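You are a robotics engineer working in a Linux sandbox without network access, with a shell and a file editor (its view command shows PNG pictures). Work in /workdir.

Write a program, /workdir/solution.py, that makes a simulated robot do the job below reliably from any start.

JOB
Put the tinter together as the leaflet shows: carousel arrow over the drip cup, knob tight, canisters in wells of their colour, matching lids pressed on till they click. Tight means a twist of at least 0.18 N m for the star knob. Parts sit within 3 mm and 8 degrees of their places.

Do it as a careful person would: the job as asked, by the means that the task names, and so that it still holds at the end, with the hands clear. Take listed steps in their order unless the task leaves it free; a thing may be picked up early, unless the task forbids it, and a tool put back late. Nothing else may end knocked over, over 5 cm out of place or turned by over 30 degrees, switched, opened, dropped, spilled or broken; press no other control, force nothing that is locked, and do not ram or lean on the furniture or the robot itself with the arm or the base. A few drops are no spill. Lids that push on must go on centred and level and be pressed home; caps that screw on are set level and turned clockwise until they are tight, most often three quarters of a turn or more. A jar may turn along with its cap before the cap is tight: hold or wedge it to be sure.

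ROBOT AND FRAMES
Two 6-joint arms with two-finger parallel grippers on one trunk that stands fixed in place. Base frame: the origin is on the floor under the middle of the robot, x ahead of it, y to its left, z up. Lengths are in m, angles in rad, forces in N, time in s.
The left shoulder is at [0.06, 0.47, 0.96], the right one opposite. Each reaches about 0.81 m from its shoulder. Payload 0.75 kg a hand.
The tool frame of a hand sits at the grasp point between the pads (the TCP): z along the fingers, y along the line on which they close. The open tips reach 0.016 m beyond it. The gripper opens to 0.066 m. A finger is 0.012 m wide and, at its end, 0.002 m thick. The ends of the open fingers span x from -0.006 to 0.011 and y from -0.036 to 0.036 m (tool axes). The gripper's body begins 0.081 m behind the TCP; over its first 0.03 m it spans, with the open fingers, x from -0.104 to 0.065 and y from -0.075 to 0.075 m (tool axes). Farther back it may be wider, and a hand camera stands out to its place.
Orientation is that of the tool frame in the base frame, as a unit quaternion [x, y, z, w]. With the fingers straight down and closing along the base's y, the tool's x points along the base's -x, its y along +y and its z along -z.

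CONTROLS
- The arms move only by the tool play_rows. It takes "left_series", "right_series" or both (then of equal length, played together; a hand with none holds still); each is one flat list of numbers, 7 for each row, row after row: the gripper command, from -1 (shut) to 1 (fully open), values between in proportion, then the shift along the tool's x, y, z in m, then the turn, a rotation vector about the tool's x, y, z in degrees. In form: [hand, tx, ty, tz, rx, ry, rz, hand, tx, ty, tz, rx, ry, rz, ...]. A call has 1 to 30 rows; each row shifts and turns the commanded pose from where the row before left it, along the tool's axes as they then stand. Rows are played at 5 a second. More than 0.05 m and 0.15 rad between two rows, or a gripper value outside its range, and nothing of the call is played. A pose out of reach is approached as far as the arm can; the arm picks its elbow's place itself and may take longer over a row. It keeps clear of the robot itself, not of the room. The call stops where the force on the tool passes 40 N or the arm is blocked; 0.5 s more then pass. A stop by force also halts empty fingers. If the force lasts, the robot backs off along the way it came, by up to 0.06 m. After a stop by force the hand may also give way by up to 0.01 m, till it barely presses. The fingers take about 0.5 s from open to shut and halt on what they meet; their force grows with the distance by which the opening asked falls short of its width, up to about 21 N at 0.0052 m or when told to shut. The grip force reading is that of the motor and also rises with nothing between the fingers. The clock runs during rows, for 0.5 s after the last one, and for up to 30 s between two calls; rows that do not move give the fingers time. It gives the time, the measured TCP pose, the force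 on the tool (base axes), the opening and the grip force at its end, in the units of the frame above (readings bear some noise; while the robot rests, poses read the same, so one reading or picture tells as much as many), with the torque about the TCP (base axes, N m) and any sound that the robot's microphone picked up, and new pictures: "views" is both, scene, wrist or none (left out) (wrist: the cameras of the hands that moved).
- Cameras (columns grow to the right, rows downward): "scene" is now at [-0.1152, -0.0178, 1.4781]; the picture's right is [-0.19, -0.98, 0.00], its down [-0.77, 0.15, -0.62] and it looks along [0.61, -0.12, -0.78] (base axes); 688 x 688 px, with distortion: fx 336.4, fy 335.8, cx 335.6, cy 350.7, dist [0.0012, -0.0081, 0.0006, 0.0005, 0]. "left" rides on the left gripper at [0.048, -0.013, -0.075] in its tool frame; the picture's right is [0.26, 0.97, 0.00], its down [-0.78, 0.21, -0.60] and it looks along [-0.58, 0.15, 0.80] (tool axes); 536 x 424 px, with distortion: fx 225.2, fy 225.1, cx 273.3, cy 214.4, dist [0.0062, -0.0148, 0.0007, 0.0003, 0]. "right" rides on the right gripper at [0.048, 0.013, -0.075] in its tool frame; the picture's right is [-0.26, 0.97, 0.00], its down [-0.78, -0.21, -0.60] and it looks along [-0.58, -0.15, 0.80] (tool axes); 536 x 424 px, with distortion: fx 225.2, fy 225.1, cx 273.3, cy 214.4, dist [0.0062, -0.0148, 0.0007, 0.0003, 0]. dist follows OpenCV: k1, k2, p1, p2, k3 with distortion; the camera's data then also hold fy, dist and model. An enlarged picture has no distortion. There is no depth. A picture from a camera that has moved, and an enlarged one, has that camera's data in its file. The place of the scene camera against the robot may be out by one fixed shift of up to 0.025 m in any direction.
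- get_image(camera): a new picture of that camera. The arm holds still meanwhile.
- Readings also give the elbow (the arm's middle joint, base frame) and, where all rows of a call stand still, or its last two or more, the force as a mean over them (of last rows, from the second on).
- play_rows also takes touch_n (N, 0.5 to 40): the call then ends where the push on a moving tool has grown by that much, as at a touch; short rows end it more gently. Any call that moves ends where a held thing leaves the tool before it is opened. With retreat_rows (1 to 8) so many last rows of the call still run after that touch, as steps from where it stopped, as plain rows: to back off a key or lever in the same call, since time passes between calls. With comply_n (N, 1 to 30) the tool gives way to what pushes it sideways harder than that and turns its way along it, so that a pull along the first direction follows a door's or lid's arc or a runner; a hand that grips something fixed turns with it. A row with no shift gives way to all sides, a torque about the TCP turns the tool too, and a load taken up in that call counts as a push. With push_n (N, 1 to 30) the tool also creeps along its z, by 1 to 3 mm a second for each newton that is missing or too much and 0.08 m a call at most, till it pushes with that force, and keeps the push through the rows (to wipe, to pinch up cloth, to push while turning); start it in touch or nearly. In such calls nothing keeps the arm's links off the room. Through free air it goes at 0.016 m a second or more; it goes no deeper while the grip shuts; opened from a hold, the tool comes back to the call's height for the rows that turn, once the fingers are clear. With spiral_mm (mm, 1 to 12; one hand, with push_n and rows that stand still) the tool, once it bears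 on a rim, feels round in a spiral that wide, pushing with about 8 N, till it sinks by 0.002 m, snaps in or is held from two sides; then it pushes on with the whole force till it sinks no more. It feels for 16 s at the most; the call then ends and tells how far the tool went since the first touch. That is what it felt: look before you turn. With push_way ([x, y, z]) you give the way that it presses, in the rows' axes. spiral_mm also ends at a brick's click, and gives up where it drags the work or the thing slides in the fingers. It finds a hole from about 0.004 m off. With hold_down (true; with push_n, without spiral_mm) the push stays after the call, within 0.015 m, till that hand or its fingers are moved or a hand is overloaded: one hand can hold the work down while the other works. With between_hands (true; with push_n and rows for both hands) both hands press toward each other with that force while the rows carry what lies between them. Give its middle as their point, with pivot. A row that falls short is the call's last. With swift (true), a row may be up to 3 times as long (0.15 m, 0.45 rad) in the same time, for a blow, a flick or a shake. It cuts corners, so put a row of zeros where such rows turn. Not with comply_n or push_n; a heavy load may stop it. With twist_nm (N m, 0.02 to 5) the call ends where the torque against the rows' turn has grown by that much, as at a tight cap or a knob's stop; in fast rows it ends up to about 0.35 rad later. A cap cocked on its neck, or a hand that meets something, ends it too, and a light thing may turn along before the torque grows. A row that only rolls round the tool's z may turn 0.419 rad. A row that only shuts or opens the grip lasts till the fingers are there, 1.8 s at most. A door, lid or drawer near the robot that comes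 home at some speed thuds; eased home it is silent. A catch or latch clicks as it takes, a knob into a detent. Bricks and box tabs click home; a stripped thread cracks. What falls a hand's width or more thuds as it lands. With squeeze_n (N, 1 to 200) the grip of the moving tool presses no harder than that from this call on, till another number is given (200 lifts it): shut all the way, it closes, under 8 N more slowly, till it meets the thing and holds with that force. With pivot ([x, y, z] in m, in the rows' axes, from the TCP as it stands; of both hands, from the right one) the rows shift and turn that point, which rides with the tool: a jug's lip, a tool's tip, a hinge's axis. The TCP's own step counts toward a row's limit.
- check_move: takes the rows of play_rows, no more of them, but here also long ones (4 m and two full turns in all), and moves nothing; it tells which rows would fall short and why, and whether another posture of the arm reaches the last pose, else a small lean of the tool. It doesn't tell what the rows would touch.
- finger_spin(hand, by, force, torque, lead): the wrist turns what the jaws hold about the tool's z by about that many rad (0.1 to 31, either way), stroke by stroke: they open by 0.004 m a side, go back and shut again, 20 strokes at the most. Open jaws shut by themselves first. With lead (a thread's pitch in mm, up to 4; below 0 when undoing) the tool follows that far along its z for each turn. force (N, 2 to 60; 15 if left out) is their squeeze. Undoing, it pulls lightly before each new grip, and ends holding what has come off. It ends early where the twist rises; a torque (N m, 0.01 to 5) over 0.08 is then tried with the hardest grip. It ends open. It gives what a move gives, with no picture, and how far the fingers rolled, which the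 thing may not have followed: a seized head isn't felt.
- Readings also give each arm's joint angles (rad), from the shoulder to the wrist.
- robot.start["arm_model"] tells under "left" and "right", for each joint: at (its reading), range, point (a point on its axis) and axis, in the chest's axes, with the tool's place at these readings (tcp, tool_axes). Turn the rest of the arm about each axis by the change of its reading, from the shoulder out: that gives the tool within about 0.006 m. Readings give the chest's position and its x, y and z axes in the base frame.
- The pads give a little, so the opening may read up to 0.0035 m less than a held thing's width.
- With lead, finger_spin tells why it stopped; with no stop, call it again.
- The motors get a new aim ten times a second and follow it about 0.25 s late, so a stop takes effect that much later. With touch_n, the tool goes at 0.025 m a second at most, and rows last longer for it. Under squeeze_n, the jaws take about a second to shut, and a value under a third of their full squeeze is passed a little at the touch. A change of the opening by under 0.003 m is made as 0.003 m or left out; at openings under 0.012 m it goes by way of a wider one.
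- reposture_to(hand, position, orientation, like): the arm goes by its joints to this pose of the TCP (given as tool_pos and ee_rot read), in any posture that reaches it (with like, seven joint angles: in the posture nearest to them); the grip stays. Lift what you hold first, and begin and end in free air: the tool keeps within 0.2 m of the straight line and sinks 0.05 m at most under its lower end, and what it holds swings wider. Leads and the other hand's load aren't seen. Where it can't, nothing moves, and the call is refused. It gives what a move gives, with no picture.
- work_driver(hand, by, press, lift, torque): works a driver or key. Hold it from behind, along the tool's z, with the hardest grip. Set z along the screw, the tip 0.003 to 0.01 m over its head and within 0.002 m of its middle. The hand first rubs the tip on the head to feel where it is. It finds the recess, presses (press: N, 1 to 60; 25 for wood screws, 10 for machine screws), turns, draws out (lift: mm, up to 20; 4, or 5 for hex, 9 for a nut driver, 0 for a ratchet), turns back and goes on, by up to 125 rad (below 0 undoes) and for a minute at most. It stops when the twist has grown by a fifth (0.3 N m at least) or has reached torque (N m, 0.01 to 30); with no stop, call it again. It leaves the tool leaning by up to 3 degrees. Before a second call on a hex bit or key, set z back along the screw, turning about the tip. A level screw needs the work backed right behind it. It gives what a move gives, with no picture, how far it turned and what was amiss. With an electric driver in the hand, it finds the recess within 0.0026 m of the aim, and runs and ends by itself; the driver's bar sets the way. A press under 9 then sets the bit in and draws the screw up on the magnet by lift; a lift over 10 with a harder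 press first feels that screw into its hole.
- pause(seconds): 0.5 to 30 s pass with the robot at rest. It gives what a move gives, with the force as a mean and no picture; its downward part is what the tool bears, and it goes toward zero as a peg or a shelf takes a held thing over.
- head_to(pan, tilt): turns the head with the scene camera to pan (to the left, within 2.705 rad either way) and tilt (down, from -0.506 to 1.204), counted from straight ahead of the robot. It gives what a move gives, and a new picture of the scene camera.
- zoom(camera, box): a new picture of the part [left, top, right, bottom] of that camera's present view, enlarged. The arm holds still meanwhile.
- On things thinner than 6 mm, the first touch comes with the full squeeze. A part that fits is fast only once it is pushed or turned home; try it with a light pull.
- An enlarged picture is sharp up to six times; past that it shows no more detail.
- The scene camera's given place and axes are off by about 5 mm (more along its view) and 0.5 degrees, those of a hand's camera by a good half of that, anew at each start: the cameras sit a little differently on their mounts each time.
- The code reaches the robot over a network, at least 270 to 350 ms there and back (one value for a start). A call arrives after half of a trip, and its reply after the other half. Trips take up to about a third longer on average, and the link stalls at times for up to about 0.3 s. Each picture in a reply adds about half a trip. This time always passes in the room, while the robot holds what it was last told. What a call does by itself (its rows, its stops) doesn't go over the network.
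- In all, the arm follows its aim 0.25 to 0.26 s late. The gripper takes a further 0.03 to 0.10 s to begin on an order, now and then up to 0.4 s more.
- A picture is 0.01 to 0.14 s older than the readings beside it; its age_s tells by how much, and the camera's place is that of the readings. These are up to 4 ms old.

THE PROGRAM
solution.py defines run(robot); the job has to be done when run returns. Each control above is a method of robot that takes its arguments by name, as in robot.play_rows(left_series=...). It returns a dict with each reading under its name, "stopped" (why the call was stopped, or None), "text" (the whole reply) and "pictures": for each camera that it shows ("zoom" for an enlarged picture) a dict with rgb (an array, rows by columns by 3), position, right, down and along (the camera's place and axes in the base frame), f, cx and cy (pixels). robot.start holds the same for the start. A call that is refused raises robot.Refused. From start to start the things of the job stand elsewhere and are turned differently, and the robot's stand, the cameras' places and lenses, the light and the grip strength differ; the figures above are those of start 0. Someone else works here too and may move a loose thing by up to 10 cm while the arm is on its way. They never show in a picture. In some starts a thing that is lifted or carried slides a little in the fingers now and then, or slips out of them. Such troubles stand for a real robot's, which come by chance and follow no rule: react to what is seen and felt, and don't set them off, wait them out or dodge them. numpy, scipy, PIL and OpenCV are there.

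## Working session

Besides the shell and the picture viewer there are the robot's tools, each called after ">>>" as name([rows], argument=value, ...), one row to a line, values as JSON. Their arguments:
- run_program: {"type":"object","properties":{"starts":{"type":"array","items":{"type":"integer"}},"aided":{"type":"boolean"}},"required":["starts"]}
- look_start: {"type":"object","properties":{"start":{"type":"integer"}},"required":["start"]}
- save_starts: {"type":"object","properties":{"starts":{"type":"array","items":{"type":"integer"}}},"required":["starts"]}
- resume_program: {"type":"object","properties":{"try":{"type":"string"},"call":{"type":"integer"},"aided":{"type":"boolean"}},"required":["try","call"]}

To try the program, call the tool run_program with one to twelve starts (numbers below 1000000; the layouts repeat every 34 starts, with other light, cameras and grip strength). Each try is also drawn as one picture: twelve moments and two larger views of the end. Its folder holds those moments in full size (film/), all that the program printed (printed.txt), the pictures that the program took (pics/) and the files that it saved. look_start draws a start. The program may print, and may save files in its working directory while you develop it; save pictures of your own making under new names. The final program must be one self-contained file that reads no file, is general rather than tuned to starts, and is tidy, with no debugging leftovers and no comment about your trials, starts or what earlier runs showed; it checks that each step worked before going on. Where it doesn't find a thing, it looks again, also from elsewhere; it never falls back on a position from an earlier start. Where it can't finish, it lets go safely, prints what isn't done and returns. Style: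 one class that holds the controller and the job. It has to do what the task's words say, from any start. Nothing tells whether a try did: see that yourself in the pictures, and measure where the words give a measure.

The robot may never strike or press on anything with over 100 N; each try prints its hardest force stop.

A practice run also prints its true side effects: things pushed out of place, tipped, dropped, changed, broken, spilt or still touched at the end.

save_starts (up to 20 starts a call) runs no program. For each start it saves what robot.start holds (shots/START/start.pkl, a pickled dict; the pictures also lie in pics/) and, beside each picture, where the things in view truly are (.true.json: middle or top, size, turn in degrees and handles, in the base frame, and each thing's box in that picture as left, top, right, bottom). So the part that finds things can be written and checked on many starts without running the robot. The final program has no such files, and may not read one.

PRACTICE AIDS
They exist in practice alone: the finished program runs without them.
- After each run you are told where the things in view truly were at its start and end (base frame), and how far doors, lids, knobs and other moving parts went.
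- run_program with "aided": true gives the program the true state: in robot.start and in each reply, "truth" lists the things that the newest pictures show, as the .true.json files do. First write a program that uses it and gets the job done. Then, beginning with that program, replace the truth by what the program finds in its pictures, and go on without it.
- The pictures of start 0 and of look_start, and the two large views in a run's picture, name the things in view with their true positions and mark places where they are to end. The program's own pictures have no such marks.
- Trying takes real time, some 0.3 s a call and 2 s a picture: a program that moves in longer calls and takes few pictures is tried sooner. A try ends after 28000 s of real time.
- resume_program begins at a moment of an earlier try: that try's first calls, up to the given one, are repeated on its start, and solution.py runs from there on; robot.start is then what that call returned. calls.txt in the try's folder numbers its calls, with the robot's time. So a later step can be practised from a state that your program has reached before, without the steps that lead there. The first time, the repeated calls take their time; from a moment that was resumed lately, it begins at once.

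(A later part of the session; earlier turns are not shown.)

```bash
cd /workdir && cat src/g_robot.py
```

```text
# ---------------------------------------------------------------- the robot and its job

class Assembler:
    """Drives both arms, keeps the map of the table and works through the leaflet."""

    def __init__(self, robot):
        self.robot, self.things, self.arms = robot, [], []
        self.scene_error, self.last_seen, self.doubted = np.eye(4), {}, []
        self.sounds, self.twists = '', []
        start = robot.start
        for name, side in (('left', 1), ('right', -1)):
            mount = inverse(self.read_tool(start, name)) @ view_of(start['pictures'][name]).given
            self.arms.append(Record(
                name=name, link=linkage(start['arm_model'][name], np.array(start['chest position'])),
                rest=pose([0.34, 0.48 * side, 1.08], leaning(-50 * DEG * side, 45 * DEG)), parked=False,
                given_mount=mount, mount=mount,
                error=np.zeros(18), doubt=FIRST_DOUBT, bias=np.zeros(6), aim=None, jaws=1.0, held=None, grip=None))
        self.note(start)
        for arm in self.arms:
            self.reset_aim(arm)

    # ---- moving

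    @staticmethod
    def read_tool(reply, name):
        return pose(reply[name + '_tool_pos'], Rotation.from_quat(reply[name + '_ee_rot']).as_matrix())

    def note(self, reply):
        """Takes the readings of a reply."""
        for arm in self.arms:
            rough = np.delete(reply[arm.name + '_joint angles'], 2)
            arm.joints = nearest(joints_for(arm.link, self.read_tool(reply, arm.name)) or [rough], rough)
            arm.width = reply[arm.name + '_gripper_width']
            self.follow(arm)
        return reply

    @staticmethod
    def follow(arm):
        arm.tool = true_tool(arm, arm.joints)
        if arm.held:
            arm.held.pose = arm.tool @ arm.grip

    @staticmethod
    def aim_for(arm, q, way, push=0.0):
        """The joints to command so that the arm, moving this way and pushing down so hard, comes to rest at q."""
        give, friction = give_and_friction(arm.link, q, (arm.held.handling.weight if arm.held else 0) - push)
        return q - give + friction * np.clip(way / 2e-3, -1, 1) + arm.bias

    def reset_aim(self, arm):
        """Takes the commanded pose to be the one that holds the arm where it is."""
        arm.aim = forward(arm.link, self.aim_for(arm, arm.joints, np.zeros(6)))[0]

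    @staticmethod
    def rows_to(arm, joints):
        """Rows that take the commanded pose to that of these joints."""
        start, goal, rows = arm.aim, forward(arm.link, joints)[0], []
        step = step_between(start, goal)
        count = int(max(np.linalg.norm(step[:3]) / 0.045, np.linalg.norm(step[3:]) / 0.145)) + 1
        for share in np.arange(1, count + 1) / count:
            change = inverse(arm.aim) @ nudged(start, step * share)
            rows.append([arm.jaws, *change[:3, 3], *rotation_vector(change) / DEG])
            arm.aim = nudged(start, step * share)
        return rows

    def moved(self, arm, reply):
        """Takes the reply to a move, and notices if the part has left the fingers."""
        self.note(reply)
        arm.parked = False
        self.sounds += reply.get('heard') or ''
        if reply['stopped']:
            self.say('STOP', reply['stopped'])  # dev
            self.reset_aim(arm)
        if arm.held and ('left the tool' in (reply['stopped'] or '') or arm.width < arm.held.handling.width - 6 * MM):
            part, arm.held = arm.held, None
            self.forget(part)
            raise RuntimeError(f'the {part.name} slipped out of the fingers')
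        return reply

    def play(self, arm, rows, **options):
        for first in range(0, len(rows), 30):
            series = [float(value) for row in rows[first:first + 30] for value in row]
            reply = self.moved(arm, self.robot.play_rows(**{arm.name + '_series': series}, **options))
            if reply['stopped']:
                break
        return reply

    def glide(self, arm, *goals, pace=0.02, push=0.0, free=True, **options):
        """Moves the tool through the goals on straight lines, by pace for each row. In free air it learns from the miss."""
        tool, q, rows = arm.tool, arm.joints, []
        for goal in goals:
            step = step_between(tool, goal)
            count = int(max(np.linalg.norm(step[:3]) / pace, np.linalg.norm(step[3:]) / 0.125)) + 1
            for share in np.arange(1, count + 1) / count:
                before, q = q, nearest(readings_for(arm, nudged(tool, step * share)), q)
                rows += self.rows_to(arm, self.aim_for(arm, q, (q - before) * count, push))
            tool = goal
        reply = self.play(arm, rows + [[arm.jaws, 0, 0, 0, 0, 0, 0]], **options)
        self.trace('glide', arm, q, (q - before) * count, free, goal)  # dev
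        if free:
            if reply['stopped']:
                raise RuntimeError(f'the {arm.name} arm was stopped: {reply["stopped"]}')
            arm.bias = arm.bias + 0.3 * np.clip(q - arm.joints, -0.01, 0.01)
        return reply

    def press(self, arm, tool, force):
        """Bears down with this force at the tool pose and lets up again, all in one call so that no sound is missed."""
        q = nearest(readings_for(arm, tool), arm.joints)
        pushes = force * np.array([0.2, 0.4, 0.55, 0.7, 0.8, 0.9, 1, 1, 1, 1, 0.6, 0.3, 0])
        self.play(arm, [row for push in pushes for row in self.rows_to(arm, self.aim_for(arm, q, np.zeros(6), push))])
        self.say('  pressed', force, self.sounds, step_between(tool, arm.tool) * 1e3)  # dev

    def set_jaws(self, arm, width, **options):
        arm.jaws = float(np.clip((width + 0.3 * MM) / (33 * MM) - 1, -1, 1)) if width else -1.0
        return self.play(arm, [[arm.jaws, 0, 0, 0, 0, 0, 0]], **options)

    def swing(self, arm, q):
        """Goes to q on a straight line of the joints; by rows where the robot finds no way by itself."""
        aim = self.aim_for(arm, q, q - arm.joints)
        tool = forward(arm.link, aim)[0]
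        try:
            reply = self.robot.reposture_to(hand=arm.name, position=tool[:3, 3].tolist(), like=np.insert(aim, 2, 0).tolist(),
                                            orientation=Rotation.from_matrix(tool[:3, :3]).as_quat().tolist())
            arm.aim = tool
            self.moved(arm, reply)
        except self.robot.Refused:
            self.say('refused', arm.joints * 10, q * 10)  # dev
            path = np.linspace(arm.joints, q, int(np.abs(q - arm.joints).max() / 0.1) + 2)[1:]
            reply = self.play(arm, [row for stop in path for row in self.rows_to(arm, self.aim_for(arm, stop, q - arm.joints))])
        if reply['stopped'] or np.linalg.norm(step_between(true_tool(arm, q), arm.tool)[:3]) > 0.03:
            raise RuntimeError(f'the {arm.name} arm was held up: {reply["stopped"]}')

    def room_at(self, arm, q):
        """The least gap between the arm, with what it holds, and anything else."""
        points = hand_points(arm, q, arm.width)
        if arm.held:
            rims = carry(true_tool(arm, q) @ arm.grip, outline(arm.held.shape, UP, 10 * MM)[0])
            points = np.vstack([points, np.c_[rims, np.zeros(len(rims))]])
        return gaps_to([thing for thing in self.things if thing is not arm.held], points).min()

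    @staticmethod
    def raised(arm, q, height):
        """Joints with the tool this much higher: straight up where the arm reaches, else by lifting its shoulder."""
        for lift in np.linspace(0, height / 0.6, 5):
            tool = true_tool(arm, q - lift * np.eye(6)[1])
            postures = readings_for(arm, pose(true_tool(arm, q)[:3, 3] + height * UP, tool[:3, :3]))
            if postures and awkwardness(arm.link, nearest(postures, q)) < np.inf and np.abs(nearest(postures, q) - q).max() < 1:
                return nearest(postures, q)
        return q - height / 0.6 * np.eye(6)[1]

    def travel(self, arm, goal):
        """Goes to the joints of the goal in short swings, by way of raised places where that is needed to keep well clear."""
        start = arm.joints
        ends = [(true_tool(arm, q), self.room_at(arm, q)) for q in (start, goal)]

        def clear(q, margin):
            steps = [(step_between(end, true_tool(arm, q)), room) for end, room in ends]
            wanted = min(0.75 * room - MM + 0.25 * max(np.linalg.norm(step[:2]) + 0.1 * np.linalg.norm(step[3:]) - 0.025, 0)
                         for step, room in steps)
            return self.room_at(arm, q) > min(wanted, margin)

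        def divided(stops, pitch):
            return [q for a, b in zip(stops, stops[1:]) for q in np.linspace(a, b, int(np.abs(b - a).max() / pitch) + 2)[1:]]

        heights = sorted(product((0, 0.04, 0.08, 0.13, 0.2, 0.3), repeat=2), key=lambda pair: sum(pair) + max(pair))
        for margin, (first, last) in product((0.048, 0.025), heights):
            stops = [start] + [self.raised(arm, q, height) for q, height in ((start, first), (goal, last)) if height] + [goal]
            if all(clear(q, margin) for q in divided(stops, 0.03)):
                self.say('  travel', margin, first, last)  # dev
                for q in divided(stops, 1.4):
                    self.swing(arm, q)
                return
        raise RuntimeError(f'the {arm.name} arm has no free way')

    def other(self, arm):
        return self.arms[arm is self.arms[0]]

    def park(self, arm):
        if not arm.parked:
            self.travel(arm, min(readings_for(arm, arm.rest), key=lambda q: abs(q[3])))
            arm.parked = True

    # ---- seeing

    def picture(self, camera, box=None):
        if box is None:
            return view_of(self.robot.get_image(camera=camera)['pictures'][camera])
        return view_of(self.robot.zoom(camera=camera, box=[float(edge) for edge in box])['pictures']['zoom'])

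    def table_view(self):
        """The table as the scene camera shows it, in three enlargements."""
        wide = view_of(self.robot.start['pictures']['scene'])
        half, size = 0.36 * wide.focal[0], np.array(wide.blind.shape[::-1])
        middles = np.clip(project(wide, wide.given, [(0.5, y, 0.78) for y in (-0.05, 0.3, -0.4)]), half, size - half)
        return panorama([self.picture('scene', [*middle - half, *middle + half]) for middle in middles])

    def named(self, name):
        return [thing for thing in self.things if thing.name == name]

    def forget(self, thing):
        """Takes a thing off the map, together with what sat on it."""
        for other in [other for other in self.things if other.seat and other.seat.host is thing]:
            self.forget(other)
        self.things = [other for other in self.things if other is not thing]
        self.last_seen[thing.name] = thing.pose[:3, 3]

    def seek(self, view, camera, names, doubted=()):
        """Adds the missing things of these names that the view shows, standing or fallen, except for doubted sightings."""
        for name in names:
            missing = STOCK[name] - len(self.named(name))
            found = search(view, camera, self.things, name, missing) if missing else []
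            sure = best_apart([thing for thing in found if thing.score > 0.4 or name not in self.last_seen], self.things, missing)
            if len(sure) < missing:
                found += search_fallen(view, camera, self.things + sure, name, missing - len(sure))
            if name in self.last_seen and missing:  # dev
                self.say('  seek', name, *[(round(t.score, 2), np.round(t.pose[:3, 3], 3).tolist(), round(t.pose[2, 2], 1)) for t in sorted(found, key=lambda t: -t.score)[:4]])  # dev
            self.things += [thing for thing in best_apart(found, self.things, missing)
                            if not any(np.allclose(thing.pose[:3, 2:], other.pose[:3, 2:], atol=[0.2, 0.004]) for other in doubted)]

    def map_afresh(self, view, camera):
        """Finds everything, and from that the camera's true pose."""
        for names in (('carousel', 'base'), STOCK):
            self.seek(view, camera, names)
            spreads = dict.fromkeys(range(len(self.things)), spread(20, 20, 0, 0, 0, 5))
            camera, _ = fit([view], camera, spread(0, 0, 15, .5, .5, 0), self.things, spreads, (5, 4, 3, 2))
        return camera

    def check_map(self, view, camera):
        """Forgets what is no longer in its place; returns the camera's true pose."""
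        spreads = {index: play_of(thing) for index, thing in enumerate(self.things)}
        camera, _ = fit([view], camera, spread(1, 1, 1, .1, .1, .1), self.things, spreads, (3, 2))
        scores = [thing.support * colour_support(view, camera, self.things, index) for index, thing in enumerate(self.things)]
        for thing, score in list(zip(self.things, scores)):
            self.say('  survey', thing.name, int(thing.seen), thing.support, score, bool(thing.seat))  # dev
            thing.excused, thing.missed = thing.excused or thing.missed, False
            if is_watched(thing) and score < (0.02 if thing.seat else 0.12) and thing.seen > 12:
                self.forget(thing)
        return camera

    def survey(self):
        """Maps the table with both arms out of the way: keeps what is still in its place and seeks the rest."""
        for arm in self.arms:
            self.park(arm)
        view = self.table_view()
        camera = self.scene_error @ view.given
        balance(view, camera)
        camera = self.check_map(view, camera) if self.things else self.map_afresh(view, camera)
        self.scene_error = camera @ inverse(view.given)
        self.seek(view, camera, STOCK, self.doubted)
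        places = [plunger.pose[:2, 3] for plunger in self.named('plunger') if stands(plunger.pose)]
        if len(places) > 1 and not self.named('rack'):
            along = np.linalg.svd(places - np.mean(places, 0))[2][0]
            self.things.append(body('rack', upright([*np.mean(places, 0), TABLE_Z], np.arctan2(along[1], along[0]) + np.pi / 2)))
        self.shown('survey', view, camera)  # dev

    def scout(self, name):
        """Looks for a missing thing with the hands' cameras: from over its last place first, then over the rest of the table."""
        last = self.last_seen.get(name, np.array([0.5, 0, TABLE_Z]))
        spots = table_spots(0.22, (0.3, 0.8), (-0.55, 0.5))
        for spot in [last, *sorted(spots, key=lambda other: np.linalg.norm(other - last))]:
            aloft = body('cup', pose([*spot[:2], TABLE_Z + 0.2]))
            ways = [(way, arm) for arm in self.arms for way in grasps_at(arm, aloft, aloft.pose, 0, self.things, LEANS[3:])]
            if ways:
                way, arm = min(ways, key=lambda option: option[0][0])
                self.park(self.other(arm))
                self.travel(arm, way[3:])
                self.set_jaws(arm, 66 * MM)
                view, camera = self.look(arm)
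                balance(view, camera)
                self.seek(view, camera, [name])
                self.shown('scout', view, camera)  # dev
                if len(self.named(name)) == STOCK[name]:
                    return

    def find_camera(self, arm):
        """Finds how the hand's camera sits, and then where the arm truly is."""
        view = self.picture(arm.name)
        mount, support = find_mount(view, arm.mount, arm.width)
        self.say('mount', arm.name, step_between(arm.mount, mount) * 1e3, support)  # dev
        arm.mount = mount
        self.look(arm)

    def look(self, arm, unsure=None):
        """Corrects the arm, the things in view and the held part's place in the fingers from the hand's camera.

        The height and tilt of the unsure part are measured too. Returns the view and the camera's pose."""
        view = self.picture(arm.name)
        mask_fingers(view, arm.mount, arm.width)
        arm.joints = nearest(joints_for(arm.link, view.given @ inverse(arm.given_mount)) or [arm.joints], arm.joints)
        self.follow(arm)
        camera = arm.tool @ arm.mount
        arm.doubt = arm.doubt + DRIFT
        slopes = np.transpose([step_between(camera, true_tool(arm, arm.joints, arm.error + change) @ arm.mount)
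                               for change in 1e-5 * np.eye(18)]) / 1e-5
        doubt = np.linalg.cholesky(slopes @ arm.doubt @ slopes.T)
        spreads = {index: UNSURE if thing is unsure else play_of(thing) for index, thing in enumerate(self.things)
                   if thing is not arm.held and thing.kind != 'leaflet'}
        before = camera  # dev
        if np.linalg.norm(doubt[:3]) > 2 * MM:
            edges = visible_edges(view, camera, self.things, spreads)
            camera = nudged(camera, -rough_step(view, camera, edges, camera[:3, 3], doubt))
            if arm.held:
                arm.held.pose = camera @ inverse(arm.mount) @ arm.grip
        camera, covariance = fit([view], camera, doubt, self.things, spreads, (7, 4, 2, 2))
        calibrate(arm, slopes, camera, covariance)
        self.follow(arm)
        for thing in self.things:
            thing.missed |= is_watched(thing) and thing is not arm.held and not thing.excused and thing.seen > 30 and thing.support < 0.05
        old = arm.held and arm.held.pose  # dev
        if arm.held:
            self.find_held(arm, view, camera)
        self.looked(arm, [view], before, camera, step_between(old, arm.held.pose) if arm.held else 0)  # dev
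        return view, camera

    def find_held(self, arm, view, camera):
        """Measures how the part sits in the fingers; if it isn't seen where it was, it is sought farther down."""
        part, start, trials = arm.held, arm.held.pose, []
        axes = np.column_stack([np.cross(arm.tool[:3, 1], start[:3, 2]), arm.tool[:3, 1], start[:3, 2]])
        slide = spread(1.5, .4, 1, .3, 1, 2, axes, -part.handling.height * start[:3, 2])
        for drop in np.array([0, 3, 6, 9, 13, 18]) * MM:
            part.pose = shifted(start, -drop * UP)
            fit([view], camera, FIXED, self.things, {self.things.index(part): slide}, (7, 4, 2, 2))
            trials.append((part.support - 0.2 * (drop > 0), part.pose))
            if trials[0][0] > 0.5 or part.seen < 9:
                break
        part.pose = max(trials, key=lambda trial: trial[0])[1]
        arm.grip = inverse(arm.tool) @ part.pose
```

```bash
cd /workdir && cat src/e_arm.py src/f_plan.py
```

```text
# ---------------------------------------------------------------- arm geometry

TRUNK_FRONT, TRUNK_TOP = 0.21, 0.845
SOFTNESS = np.array([15, 2.8, 3.0, 14, 8, 0]) * 1e-3
FRICTION = np.array([5, 3, 7, 2.4, 1.9, 4.7]) * 1e-3
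FIRST_DOUBT = block_diag(np.eye(6) * 2.3 * DEG, spread(14, 14, 5, .7, .7, .7), spread(1.5, 1.5, 1.5, .7, .7, .7)) ** 2
DRIFT = block_diag(np.eye(6) * 0.04 * DEG, spread(.5, .5, .4, 0, 0, 0), spread(0, 0, 0, .08, .08, .08)) ** 2


def leaning(heading, lean):
    """Tool axes for fingers that lean out toward the heading and close level, the camera on top."""
    return about_z(heading + np.pi) @ about_y(np.pi + lean)


def linkage(model, chest):
    """Lengths and limits of an arm from the robot's own model; its dummy third joint is left out."""
    points, at = np.array(model['point']), model['at']
    upper = points[3] - points[1]
    return Record(shoulder=points[1] + chest, sense=np.sign(model['axis'][0][2]), upper=np.linalg.norm(upper),
                  crook=np.arcsin(np.cross(UP, upper) @ model['axis'][1] / np.linalg.norm(upper)) - at[1],
                  fore=np.linalg.norm(points[5] - points[3]), hand=np.linalg.norm(model['tcp'] - points[5]),
                  limits=np.delete(model['range'], 2, 0))


def forward(link, q):
    """Tool pose, elbow and wrist for six joint angles."""
    waist = about_z(link.sense * q[0])
    elbow = link.shoulder + waist @ about_y(q[1] + link.crook) @ UP * link.upper
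    fore = waist @ about_y(q[1] + q[2])
    wrist = elbow + fore @ UP * link.fore
    axes = fore @ about_z(link.sense * q[3]) @ about_y(q[4]) @ about_z(link.sense * q[5])
    return pose(wrist + axes @ UP * link.hand, axes), elbow, wrist


def joints_for(link, tool):
    """Joint angles for a tool pose, one set for each way to hold the wrist; none if it is out of reach."""
    reach = tool[:3, 3] - tool[:3, 2] * link.hand - link.shoulder
    span = np.linalg.norm(reach)
    if not 0.12 < span < link.upper + link.fore:
        return []
    waist, slope = np.arctan2(reach[1], reach[0]), np.arccos(reach[2] / span)
    upper = slope - np.arccos((span ** 2 + link.upper ** 2 - link.fore ** 2) / (2 * span * link.upper))
    fore = slope + np.arccos((span ** 2 + link.fore ** 2 - link.upper ** 2) / (2 * span * link.fore))
    rest = (about_z(waist) @ about_y(fore)).T @ tool[:3, :3]
    rolls = link.sense * np.array([np.arctan2(rest[1, 2], rest[0, 2]), np.arctan2(rest[2, 1], -rest[2, 0])])
    start, pitch = [link.sense * waist, upper - link.crook, fore - upper + link.crook], np.arccos(np.clip(rest[2, 2], -1, 1))
    return [np.array([*start, rolls[0], pitch, rolls[1]]),
            np.array([*start, wrapped(rolls[0] + np.pi), -pitch, wrapped(rolls[1] + np.pi)])]


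def nearest(postures, like):
    if not postures:
        raise RuntimeError('a pose is out of reach')
    return min((like + wrapped(q - like) for q in postures), key=lambda q: np.abs(q - like).sum())


def true_tool(arm, q, error=None):
    """Where the tool truly is at these readings, given the errors of the joints, the mounting and the hand."""
    error = arm.error if error is None else error
    return nudged(forward(arm.link, q + error[:6])[0], error[6:12], arm.link.shoulder) @ nudged(np.eye(4), error[12:])


def readings_for(arm, tool):
    """The joint readings at which the tool truly has this pose."""
    mounting = nudged(np.eye(4), arm.error[6:12], arm.link.shoulder)
    nominal = inverse(mounting) @ tool @ inverse(nudged(np.eye(4), arm.error[12:]))
    return [q - arm.error[:6] for q in joints_for(arm.link, nominal)]


def calibrate(arm, slopes, camera, covariance):
    """Kalman update of the arm's errors from where its camera was found to be."""
    expected = slopes @ arm.doubt @ slopes.T
    gain = arm.doubt @ slopes.T @ np.linalg.inv(expected)
    for _ in range(3):
        arm.error = arm.error + gain @ step_between(true_tool(arm, arm.joints) @ arm.mount, camera)
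    arm.doubt = arm.doubt - gain @ (expected - covariance) @ gain.T


def give_and_friction(link, q, load):
    """How far the soft joints give under gravity and a downward load on the tool, and how far friction holds them back."""
    def energy(angles):
        tool, elbow, wrist = forward(link, angles)
        hand = 0.8 * (wrist[2] + 0.08 * tool[2, 2]) + 0.12 * carry(tool, (-0.05, 0, -0.11))[2]
        return 9.81 * (0.75 * elbow[2] + 0.35 * wrist[2] + hand) + load * tool[2, 3]

    torques = (energy(q) - np.array([energy(q + change) for change in 1e-4 * np.eye(6)])) / 1e-4
    return SOFTNESS * torques, FRICTION + [0, 1.27e-3 * abs(torques[1]), 0, 0, 0, 0]


def awkwardness(link, q):
    """A cost for nearness to joint limits, a straight elbow or a straight wrist; infinite if too near."""
    margins = np.minimum(q - link.limits[:, 0], link.limits[:, 1] - q)
    margins = np.r_[margins - 0.06, q[2] - link.crook - 0.3, abs(q[4]) - 0.2]
    return np.sum((0.08 / (margins + 0.04)) ** 2) if margins.min() > 0 else np.inf


# ---------------------------------------------------------------- room for the hand

def skin(corners, pitch):
    """Points over the faces of the convex solid round the corners (mm)."""
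    points = []
    for triangle in corners[ConvexHull(corners).simplices]:
        count = int(np.ptp(triangle, axis=0).max() / pitch * 2) + 1
        points += [np.array([i, j, count - i - j]) @ triangle / count for i in range(count + 1) for j in range(count + 1 - i)]
    cells = np.unique(np.round(np.array(points) / pitch), axis=0, return_index=True)[1]
    return np.vstack([corners, np.array(points)[cells]]) * MM


FINGER_SKIN = np.vstack([skin(FINGER, 9), skin(KNUCKLE, 14)])
HAND_SKIN = np.vstack([skin(np.array(list(product(*sides)), float), 16) for sides in (
    [(-35, 35), (-85, 85), (-130, -68)], [(-104, -30), (-30, 30), (-140, -81)], [(30, 65), (-40, 40), (-115, -75)])])
PAD, FINGERTIP = np.array([4, 0, 10]) * MM, FINGER[0] * MM


def hand_points(arm, q, opening):
    """Points (x, y, z, radius) that fill out the hand and the forearm.

    The fingertips count as a little higher than they are: they are meant to come near what a part stands on."""
    tool = true_tool(arm, q)
    fingers = np.vstack([(FINGER_SKIN + [0, opening / 2, 0]) * [1, side, 1] for side in (1, -1)])
    raised = np.outer(np.clip(0.4 * fingers[:, 2] + 4 * MM, 0, 8 * MM), UP)
    points = np.vstack([carry(tool, fingers) + raised, carry(tool, HAND_SKIN)])
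    _, elbow, wrist = forward(arm.link, q + arm.error[:6])
    limb = np.vstack([np.linspace(elbow, wrist, 9), np.linspace(wrist, carry(tool, [0, 0, -0.13]), 3)])
    return np.vstack([np.c_[points, np.zeros(len(points))], np.c_[limb, np.full(len(limb), 0.045)]])


def gaps_to(bodies, points):
    """The least distance of the points (x, y, z, radius) from each body, then from the table and the trunk.

    The room under the carousel counts as taken, since hands come from above."""
    places, radii = points[:, :3], points[:, 3]
    gaps = np.full(len(bodies), 0.05)
    for index, thing in enumerate(bodies):
        local = carry(inverse(thing.pose), places)
        near = np.all(np.abs(local - thing.shape.middle) < thing.shape.half + 0.05 + radii[:, None], 1)
        if near.any():
            x, y, z = local[near].T[:, :, None]
            cx, cy, r0, z0, r1, z1 = thing.shape.faces[thing.shape.faces[:, 5] > thing.shape.faces[:, 3], :6].T
            below = z0 - z - (0.07 if thing.kind == 'carousel' else 0)
            apart = [np.maximum(np.hypot(x - cx, y - cy) - np.maximum(r0, r1), np.maximum(below, z - z1))]
            apart += [np.max(local[near] @ normals.T - offsets, 1)[:, None] for normals, offsets, _ in thing.shape.prisms]
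            gaps[index] = min(0.05, np.min(np.hstack(apart).min(1) - radii[near]))
    trunk = np.maximum(places[:, 0] - TRUNK_FRONT, places[:, 2] - TRUNK_TOP)
    return np.r_[gaps, np.min(places[:, 2] - radii) - TABLE_Z, np.min(trunk - radii)]


# ---------------------------------------------------------------- choosing grasps

LEANS, STEEP_LEANS, ANY_LEAN = np.arange(0, 61, 10) * DEG, np.array([-50, -40, 40, 50]) * DEG, HEADINGS - 170 * DEG
JAW_ROOM, HOVER, LIFT, RACK_DEPTH, KNOB_PITCH, LID_SNAP = 16 * MM, 20 * MM, 45 * MM, 24 * MM, 1.25 * MM, 3 * MM
WAYSIDE = (0.3, 0.0)
STOCK = {'carousel': 1, 'base': 1, 'leaflet': 1, **{f'{paint} {kind}': 1 for kind in ('canister', 'lid') for paint in WELL_ANGLES},
         'cup': 1, 'stirrer': 4, 'plunger': 4, 'knob': 1, 'spacer': 1}
STEPS = [[('cup', 'base')], [('carousel', 'base')], [('spacer', 'carousel')], [('knob', 'base')],
         [(paint + ' canister', 'carousel') for paint in WELL_ANGLES],
         *([(name.format(paint), paint + ' canister') for paint in WELL_ANGLES] for name in ('stirrer', '{} lid', 'plunger'))]
LOOSE, SEATED, UNSURE = spread(1.2, 1.2, 0, 0, 0, 3), spread(.5, .5, 0, 0, 0, .5), spread(1, 1, 2, 1, 1, 1)


def is_loose(thing):
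    """Whether this is a part that has yet to be fitted."""
    return thing.kind in HANDLING and (thing.seat is None or thing.seat.wayside)


def is_watched(thing):
    """Whether this is a part that may get out of place and that shows well enough to tell."""
    return is_loose(thing) or thing.kind in ('canister', 'lid', 'plunger')


def play_of(thing):
    """How far a thing may be from where the map has it; a stirrer shows too little in its canister to be corrected."""
    if thing.seat:
        return FIXED if thing.kind == 'stirrer' else SEATED
    if lies(thing.pose):
        return tumbled(thing) / 2
    return SEATED if thing.kind == 'base' else LOOSE


def grasp_on(part, lean, heading):
    """The tool's pose in the frame of the part that it holds."""
    axes = leaning(heading, lean)
    return pose(part.handling.height * UP - axes @ PAD, axes)


def grasps_at(arm, part, frame, rise, obstacles, leans=LEANS):
    """Rows (cost, lean, heading, six joints) for the ways to hold a part at the frame and to lift it by rise."""
    rows = []
    obstacles = [other for other in obstacles
                 if np.linalg.norm(other.pose[:2, 3] - frame[:2, 3]) < 0.25 + other.shape.reach]
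    for lean, heading in product(leans, HEADINGS):
        tool = frame @ grasp_on(part, lean, heading)
        slant, roll = np.arccos(np.clip(-tool[2, 2], -1, 1)), np.arcsin(abs(tool[2, 1]) * 0.999)
        if slant > 65 * DEG or roll > 35 * DEG:
            continue
        high = readings_for(arm, shifted(tool, rise * UP))
        for q in readings_for(arm, tool) if high else []:
            cost = max(awkwardness(arm.link, q), awkwardness(arm.link, nearest(high, q)))
            if cost < np.inf:
                gaps = gaps_to(obstacles, hand_points(arm, q, part.handling.width + JAW_ROOM))
                if gaps.min() > 3 * MM:
                    cost += np.sum((7 * MM / gaps) ** 2) + ((slant - 30 * DEG) / (25 * DEG)) ** 2 + (roll / (15 * DEG)) ** 2
                    rows.append([cost, lean, heading, *q])
    return np.array(rows).reshape(-1, 9)


def best_pair(takes, puts, period):
    """The cheapest way to take a part that also serves to put it down: cost, take, put.

    Without a period the part may be put down at any turn."""
    if not len(takes) or not len(puts):
        return np.inf, None, None
    change = takes[:, None] - puts
    costs = takes[:, :1] + puts[:, 0] + 0.15 * np.sum(change[..., 6:] ** 2, -1)
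    costs[np.abs(change[..., 1]) > DEG] = np.inf
    if period:
        costs[np.abs(wrapped(change[..., 2])) > DEG] = np.inf
    take, put = np.unravel_index(costs.argmin(), costs.shape)
    return costs[take, put], takes[take], puts[put]


def cheapest(moves):
    return min(moves, key=lambda move: move.cost, default=Record(cost=np.inf))


def seat_on(host, name, wayside=False):
    """Where a part of this name comes to rest on its host before it is fastened, and how deep it enters there."""
    kind, angle = name.split()[-1], WELL_ANGLES.get(name.split()[0], 0)
    place = {'cup': (RING_OFFSET, 0, 8), 'carousel': (0, 0, 70), 'spacer': (0, 0, 34), 'knob': (0, 0, 120.4),
             'canister': (WELL_RADIUS * np.cos(angle), WELL_RADIUS * np.sin(angle), 6.4),
             'stirrer': (0, 0, 4), 'lid': (0, 0, 70.8), 'plunger': (BARREL_OFFSET, 0, 3)}[kind]
    local = upright(np.array(place) * MM, angle * (kind == 'canister'))
    return Record(wayside=wayside, host=host, local=local, mouths=HANDLING[kind].mouths, depth=HANDLING[kind].mouths[0])


def seat_at(frame, depth=0.0):
    """A place on the table, or this deep in the rack, where a part rests for a while."""
    return Record(wayside=True, host=None, local=frame, mouths=[depth] if depth else [], depth=depth)


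def pose_of(seat):
    return seat.local if seat.host is None else seat.host.pose @ seat.local


def finished_top(base):
    """The carousel and what stands on it, as they will be at the end."""
    bodies = [body('carousel', base.pose @ seat_on(base, 'carousel').local)]
    for paint in WELL_ANGLES:
        canister = body(paint + ' canister', bodies[0].pose @ seat_on(bodies[0], paint + ' canister').local)
        bodies += [canister] + [body(name, canister.pose @ seat_on(canister, name).local) for name in ('stirrer', paint + ' lid', 'plunger')]
    return bodies


def footprint(part):
    """The radius within which a standing part stays, however it is turned."""
    return np.max(np.abs(part.shape.middle[:2]) + part.shape.half[:2])
```

```bash
cd /workdir && cat src/c_vision.py
```

```text
# ---------------------------------------------------------------- edge matching

def view_of(picture):
    """An undistorted picture with its pinhole data and the camera's pose as the robot gives it."""
    focal = np.array([picture['f'], picture.get('fy', picture['f'])])
    centre = np.array([picture['cx'], picture['cy']])
    rgb = np.ascontiguousarray(picture['rgb'])
    blind = np.zeros(rgb.shape[:2], np.uint8)
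    if picture.get('dist') is not None:
        lens = np.array([[focal[0], 0, centre[0]], [0, focal[1], centre[1]], [0, 0, 1]])
        dist = np.array(picture['dist'], float)
        rgb = cv2.undistort(rgb, lens, dist)
        blind = (cv2.undistort(blind + 255, lens, dist) < 250).astype(np.uint8)
    blind[[0, -1]] = blind[:, [0, -1]] = 1
    axes = np.column_stack([picture['right'], picture['down'], picture['along']])
    return Record(rgb=cv2.GaussianBlur(rgb.astype(np.float32), (0, 0), 0.6), focal=focal, centre=centre, slopes={},
                  blind=cv2.dilate(blind, np.ones((7, 7), np.uint8)),
                  given=pose(picture['position'], Rotation.from_matrix(axes).as_matrix()))


def project(view, camera, points):
    local = carry(inverse(camera), points)
    return local[..., :2] / np.maximum(local[..., 2:], 1e-4) * view.focal + view.centre


def rays(view, camera, pixels):
    """Unit directions through the pixels."""
    flat = (np.asarray(pixels, float) - view.centre) / view.focal
    ways = np.concatenate([flat, np.ones_like(flat[..., :1])], -1) @ camera[:3, :3].T
    return ways / np.linalg.norm(ways, axis=-1, keepdims=True)


def mask_fingers(view, mount, width, pieces=(FINGER, KNUCKLE), margin=0.8 * MM):
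    """Marks as blind what the fingers hide from the camera at this mount."""
    for piece in pieces:
        for side in (1, -1):
            corners = (piece * MM + [0, width / 2, 0]) * [1, side, 1]
            hull = cv2.convexHull(np.clip(project(view, mount, corners), -2e4, 2e4).astype(np.int32))
            cv2.fillConvexPoly(view.blind, hull, 1)
            cv2.polylines(view.blind, [hull], True, 1, int(4 + 20 * margin * view.focal[0]))


def tone(rgb):
    """Colour on a scale where differences don't depend on exposure or colour cast."""
    return np.log(np.asarray(rgb, np.float32) + 25)


def cast_on_shape(form, origin, ways):
    """Distance and colour of the first face that each ray meets."""
    depth, colour = np.full(len(ways), np.inf), np.zeros((len(ways), 3))
    rows = np.arange(len(ways))
    if len(form.faces):
        cx, cy, r0, z0, r1, z1, gap_x, gap_y, gap_cos = form.faces.T
        ox, oy, oz = origin[0] - cx, origin[1] - cy, origin[2] - z0
        dx, dy, dz = ways.T[:, :, None]
        flat = z0 == z1
        slope = (r1 - r0) / np.where(flat, 1, z1 - z0)
        radius = r0 + slope * oz
        a, b = dx * dx + dy * dy - (slope * dz) ** 2, ox * dx + oy * dy - radius * slope * dz
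        root = np.sqrt(b * b - a * (ox * ox + oy * oy - radius * radius))
        best = np.full(a.shape, np.inf)
        for t in ((-b - root) / a, (-b + root) / a):
            t = np.where(flat, -oz / dz, t)
            x, y = ox + t * dx, oy + t * dy
            r = np.hypot(x, y)
            share = np.where(flat, (r - r0) / (r1 - r0), (oz + t * dz) / (z1 - z0))
            met = (t > 0) & (share >= 0) & (share <= 1) & (x * gap_x + y * gap_y <= gap_cos * r)
            best = np.where(met & (t < best), t, best)
        first = best.argmin(1)
        depth, colour = best[rows, first], form.colours[first]
    for normals, offsets, colours in form.prisms:
        rate = ways @ normals.T
        t = (offsets - normals @ origin) / rate
        enter = np.where(rate < 0, t, -np.inf)
        first = enter.argmax(1)
        enter = enter[rows, first]
        met = (enter > 0) & (enter < np.where(rate > 0, t, np.inf).min(1)) & (enter < depth)
        depth[met], colour[met] = enter[met], colours[first[met]]
    return depth, colour


def cast(bodies, origin, ways):
    """Distance, colour and index of the body (-1 for the table) that each ray meets first."""
    with np.errstate(all='ignore'):
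        depth = np.where(ways[:, 2] < 0, (TABLE_Z - origin[2]) / ways[:, 2], 10.0) + 1e-4
        colour, owner = np.tile(np.array(PAINT['table'], float), (len(ways), 1)), np.full(len(ways), -1)
        for index, thing in enumerate(bodies):
            middle = carry(thing.pose, thing.shape.middle) - origin
            near = np.flatnonzero(middle @ middle - (ways @ middle) ** 2 < thing.shape.reach ** 2)
            if len(near):
                t, paint = cast_on_shape(thing.shape, carry(inverse(thing.pose), origin), ways[near] @ thing.pose[:3, :3])
                first = t < depth[near]
                depth[near[first]], colour[near[first]], owner[near[first]] = t[first], paint[first], index
    return depth, colour, owner


def outline(form, eye, spacing):
    """Points and tangents along the edges and silhouettes of a shape, seen from eye in its own frame."""
    points, tangents = [], []
    for cx, cy, r, z, gap_x, gap_y, gap_cos in form.circles:
        angles = np.linspace(0, 2 * np.pi, int(np.clip(2 * np.pi * r / spacing, 12, 160)), endpoint=False)
        angles = angles[np.cos(angles) * gap_x + np.sin(angles) * gap_y < gap_cos - 0.03]
        c, s = np.cos(angles), np.sin(angles)
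        points.append(np.c_[cx + r * c, cy + r * s, z + 0 * c])
        tangents.append(np.c_[-s, c, 0 * c])
    lines = list(form.lines)
    for cx, cy, r0, z0, r1, z1, gap_x, gap_y, gap_cos in form.faces[form.faces[:, 3] != form.faces[:, 5]]:
        cosine = (r0 + (r1 - r0) / (z1 - z0) * (eye[2] - z0)) / max(np.hypot(eye[0] - cx, eye[1] - cy), 1e-9)
        if abs(cosine) < 1:
            for angle in np.arctan2(eye[1] - cy, eye[0] - cx) + np.array([1, -1]) * np.arccos(cosine):
                c, s = np.cos(angle), np.sin(angle)
                if c * gap_x + s * gap_y < gap_cos:
                    lines.append(np.array([[cx + r0 * c, cy + r0 * s, z0], [cx + r1 * c, cy + r1 * s, z1]]))
    for start, end in lines:
        length = np.linalg.norm(end - start)
        count = min(int(length * np.linalg.norm(np.cross(end - start, eye - start))
                        / (length * np.linalg.norm(eye - start)) / spacing), 40)
        points.append(start + np.outer((np.arange(count) + 1) / (count + 1), end - start))
        tangents.append(np.tile((end - start) / length, (count, 1)))
    return np.vstack(points), np.vstack(tangents)


def visible_edges(view, camera, bodies, wanted, pitch=5.0):
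    """Edge samples of the wanted bodies that the view should show, with the change of tone across each.

    The lids may mirror the lamps; glossy is the change of tone where they do."""
    eye, (height, width) = camera[:3, 3], view.blind.shape
    found = []
    for index in wanted:
        thing = bodies[index]
        middle = carry(inverse(camera) @ thing.pose, thing.shape.middle)
        bound = (np.maximum(view.centre, [width, height] - view.centre) / view.focal) * middle[2]
        if middle[2] < -thing.shape.reach or np.any(np.abs(middle[:2]) > bound + 2 * thing.shape.reach):
            continue
        local, tangents = outline(thing.shape, carry(inverse(thing.pose), eye), pitch * np.linalg.norm(middle) / view.focal[0])
        points = carry(thing.pose, local)
        pixels = project(view, camera, points)
        along = project(view, camera, points + 1e-4 * tangents @ thing.pose[:3, :3].T) - pixels
        keep = np.all((pixels > 0) & (pixels < [width - 1, height - 1]), 1) & ((points - eye) @ camera[:3, 2] > 0.02)
        keep[keep] = view.blind[pixels[keep, 1].astype(int), pixels[keep, 0].astype(int)] == 0
        normals = along[keep, ::-1] * [-1, 1] / np.linalg.norm(along[keep], axis=1)[:, None]
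        found.append((np.full(keep.sum(), index), local[keep], points[keep], pixels[keep], normals))
    if not found:
        found = [(np.zeros(0, int), np.zeros((0, 3)), np.zeros((0, 3)), np.zeros((0, 2)), np.zeros((0, 2)))]
    owner, local, points, pixels, normals = (np.concatenate(column) for column in zip(*found))
    sides = pixels + np.array([-1.6, -0.15, 0.15, 1.6])[:, None, None] * normals
    depth, colour, met = cast(bodies, eye, rays(view, camera, sides.reshape(-1, 2)))
    shiny = np.array([thing.kind == 'lid' for thing in bodies] + [False])[met, None]
    depth, tones = depth.reshape(4, -1), tone(colour).reshape(4, -1, 3)
    sheen = tone(np.where(shiny, 0.8 * colour + 50, colour)).reshape(4, -1, 3)
    distance = np.linalg.norm(points - eye, axis=1)
    change = tones[3] - tones[0]
    clean = np.linalg.norm(change - (tones[2] - tones[1]), axis=1) < 0.5 * np.linalg.norm(change, axis=1)
    keep = (depth[1:3].max(0) > distance - 0.7 * MM) & (np.abs(depth[1:3] - distance).min(0) < 4 * MM)
    keep &= (depth.min(0) > distance - 12 * MM) & clean & (np.linalg.norm(change, axis=1) > 0.25)
    return Record(owner=owner[keep], local=local[keep], points=points[keep], pixels=pixels[keep], normals=normals[keep],
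                  change=change[keep], glossy=(sheen[3] - sheen[0])[keep])


def some(edges, chosen):
    return Record(**{name: column[chosen] for name, column in vars(edges).items()})


def likeness(seen, expected):
    """0 to 1: how well a change of tone agrees with the expected one; shadows make brightness count for less."""
    seen, expected = (change - 0.6 * change.mean(-1, keepdims=True) for change in (seen, expected))
    size = np.linalg.norm(expected, axis=-1)
    along = np.sum(seen * expected, -1) / size
    agreement = np.clip(along / (np.linalg.norm(seen, axis=-1) + 0.01), 0, 1)
    return agreement ** 6 * np.clip(along / size / 0.5, 0, 1)


def edge_scores(view, pixels, normals, change, blur):
    """Mean likeness of the edges for each row of trial pixels (trials x edges x 2), on a blurred picture."""
    if blur not in view.slopes:
        soft = cv2.GaussianBlur(tone(view.rgb), (0, 0), blur)
        view.slopes[blur] = [cv2.Sobel(soft, cv2.CV_32F, k, 1 - k, scale=0.2 * np.hypot(blur, 1)) for k in (1, 0)]
    scores = []
    normals = np.broadcast_to(normals, pixels.shape).astype(np.float32)
    for part in np.array_split(np.arange(len(pixels)), len(pixels) // 4000 + 1):
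        where = pixels[part].astype(np.float32)
        dx, dy = (cv2.remap(slope, where, None, cv2.INTER_NEAREST) for slope in view.slopes[blur])
        scores.append(likeness(dx * normals[part, :, :1] + dy * normals[part, :, 1:], change).mean(1))
    return np.concatenate(scores)


def image_motion(view, camera, points, pivot):
    """Pixel motion (points x 2 x 6) of the points when they are shifted and turned about the pivot."""
    local = carry(inverse(camera), points)
    by_shift = np.zeros((len(points), 2, 3))
    by_shift[:, 0, 0] = by_shift[:, 1, 1] = 1
    by_shift[:, :, 2] = -local[:, :2] / local[:, 2:]
    by_shift = (by_shift * view.focal[:, None] / local[:, 2, None, None]) @ camera[:3, :3].T
    return np.concatenate([by_shift, np.cross((points - pivot)[:, None], by_shift)], 2)


def rough_step(view, camera, edges, pivot, doubt):
    """The step of these edges about the pivot that suits the picture best: a narrowing random search."""
    dice = np.random.default_rng(0)
    edges = some(edges, dice.permutation(len(edges.owner))[:220])
    if len(edges.owner) < 8:
        return np.zeros(6)
    motion = image_motion(view, camera, edges.points, pivot) @ doubt
    reach = np.median(np.linalg.norm(motion, axis=(1, 2)))
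    trials = np.vstack([np.zeros(6), 1.3 * dice.standard_normal((1200, 6))])
    for narrowing in (0.4, 0.2, 0.1, 0):
        blur = float(np.clip(2 ** np.round(np.log2(reach * (narrowing + 0.05) * 0.5)), 1, 4))
        pixels = edges.pixels + np.einsum('nij,tj->tni', motion, trials, optimize=True)
        scores = edge_scores(view, pixels, edges.normals, edges.change, blur)
        best = trials[np.argsort(-scores * np.exp(-0.01 * np.sum(trials ** 2, 1)))[:10]]
        trials = np.vstack([best, np.repeat(best, 50, 0) + narrowing * dice.standard_normal((500, 6))])
    return doubt @ best[0]


def match_edges(view, edges, reach):
    """For each sample, the offset along its normal to the likeliest edge in the picture, and its likeness."""
    if not len(edges.owner):
        return np.zeros(0), np.zeros(0)
    offsets = np.arange(-reach - 3, reach + 3.1, 0.5)
    across = edges.normals[:, None, ::-1] * [-1, 1]
    where = edges.pixels[:, None] + offsets[:, None] * edges.normals[:, None]
    profile = sum(cv2.remap(view.rgb, (where + k * across).astype(np.float32), None, cv2.INTER_LINEAR,
                            borderMode=cv2.BORDER_REPLICATE) for k in (-1.2, 0, 1.2)) / 3
    tones = tone(profile)
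    like = np.maximum(*(likeness(tones[:, 10:-2] - tones[:, 2:-10], change[:, None]) for change in (edges.change, edges.glossy)))
    rise = np.sum((profile[:, 2:] - profile[:, :-2]) * edges.change[:, None], 2)
    before, here, after = rise[:, 4:-6], rise[:, 5:-5], rise[:, 6:-4]
    peak = (here >= before) & (here > after) & (here > 0)
    offsets = offsets[6:-6]
    strength = np.sqrt(np.abs(here) / (np.abs(here).max(1, keepdims=True) + 1e-6))
    best = np.argmax(peak * like * strength / (1 + (offsets / reach) ** 2), 1)
    at = np.arange(len(best)), best
    bend = np.minimum(before[at] + after[at] - 2 * here[at], -1e-6)
    return offsets[best] + np.clip(0.25 * (before[at] - after[at]) / bend, -0.5, 0.5), like[at] * peak[at]


def fit(views, camera, camera_spread, bodies, spreads, reaches=(5, 3, 2)):
    """Refines the camera's pose and those of the bodies in spreads (index -> spread) on the views' edges.

    Bodies are changed in place and get .seen (edge samples) and .support (the share that matched).
    Returns the camera's pose and its covariance."""
    wanted = list(spreads)
    scale = block_diag(camera_spread, *spreads.values())
    starts, camera_start = [bodies[i].pose for i in wanted], camera
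    state = np.zeros(len(scale))
    for reach in reaches:
        rows, gaps, likes, owners = [np.zeros((0, len(scale)))], [[]], [[]], [[]]
        for view in views:
            edges = visible_edges(view, camera, bodies, wanted)
            gap, like = match_edges(view, edges, reach)
            row = np.zeros((len(gap), len(scale)))
            row[:, :6] = -np.einsum('ni,nij->nj', edges.normals, image_motion(view, camera, edges.points, camera[:3, 3]))
            for k, index in enumerate(wanted, 1):
                own = edges.owner == index
                motion = image_motion(view, camera, edges.points[own], bodies[index].pose[:3, 3])
                row[own, 6 * k:6 * k + 6] = np.einsum('ni,nij->nj', edges.normals[own], motion)
            for column, part in zip((rows, gaps, likes, owners), (row @ scale, gap, like, edges.owner)):
                column.append(part)
        rows, gaps, likes, owners = map(np.concatenate, (rows, gaps, likes, owners))
        step = np.zeros(len(scale))
        for width in np.geomspace(reach, max(0.2 * reach, 0.5), 6):
            weights = likes * (likes > 0.15) / (1 + ((gaps - rows @ step) / width) ** 2) ** 2
            system = (rows.T * weights) @ rows + np.eye(len(scale))
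            step = np.linalg.solve(system, rows.T @ (weights * gaps) - state)
        state += step
        moves = (scale @ state).reshape(-1, 6)
        camera = nudged(camera_start, moves[0])
        for index, start, move in zip(wanted, starts, moves[1:]):
            bodies[index].pose = nudged(start, move)
    good = (np.abs(gaps - rows @ step) < 1.0) & (likes > 0.25)
    for index in wanted:
        own = owners == index
        bodies[index].seen, bodies[index].support = own.sum(), good[own].sum() / max(own.sum(), 1)
    return camera, camera_spread @ np.linalg.inv(system)[:6, :6] @ camera_spread.T


def find_mount(view, mount, width):
    """The camera's true pose in the tool frame, from the outline of the fingers, and the share that matched."""
    aloft = pose([0, 0, 2], rotation([np.pi, 0, 0]))
    fingers = [body(name, aloft @ pose([0, side * width / 2, 0])) for name, side in (('finger', 1), ('other finger', -1))]
    mask_fingers(view, mount, width, [KNUCKLE], 3 * MM)
    camera, _ = fit([view], aloft @ mount, spread(2, 2, 2, .2, .2, .2), fingers, dict.fromkeys((0, 1), FIXED),
                    reaches=(12, 6, 3, 2))
    return inverse(aloft) @ camera, min(finger.support for finger in fingers)
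```

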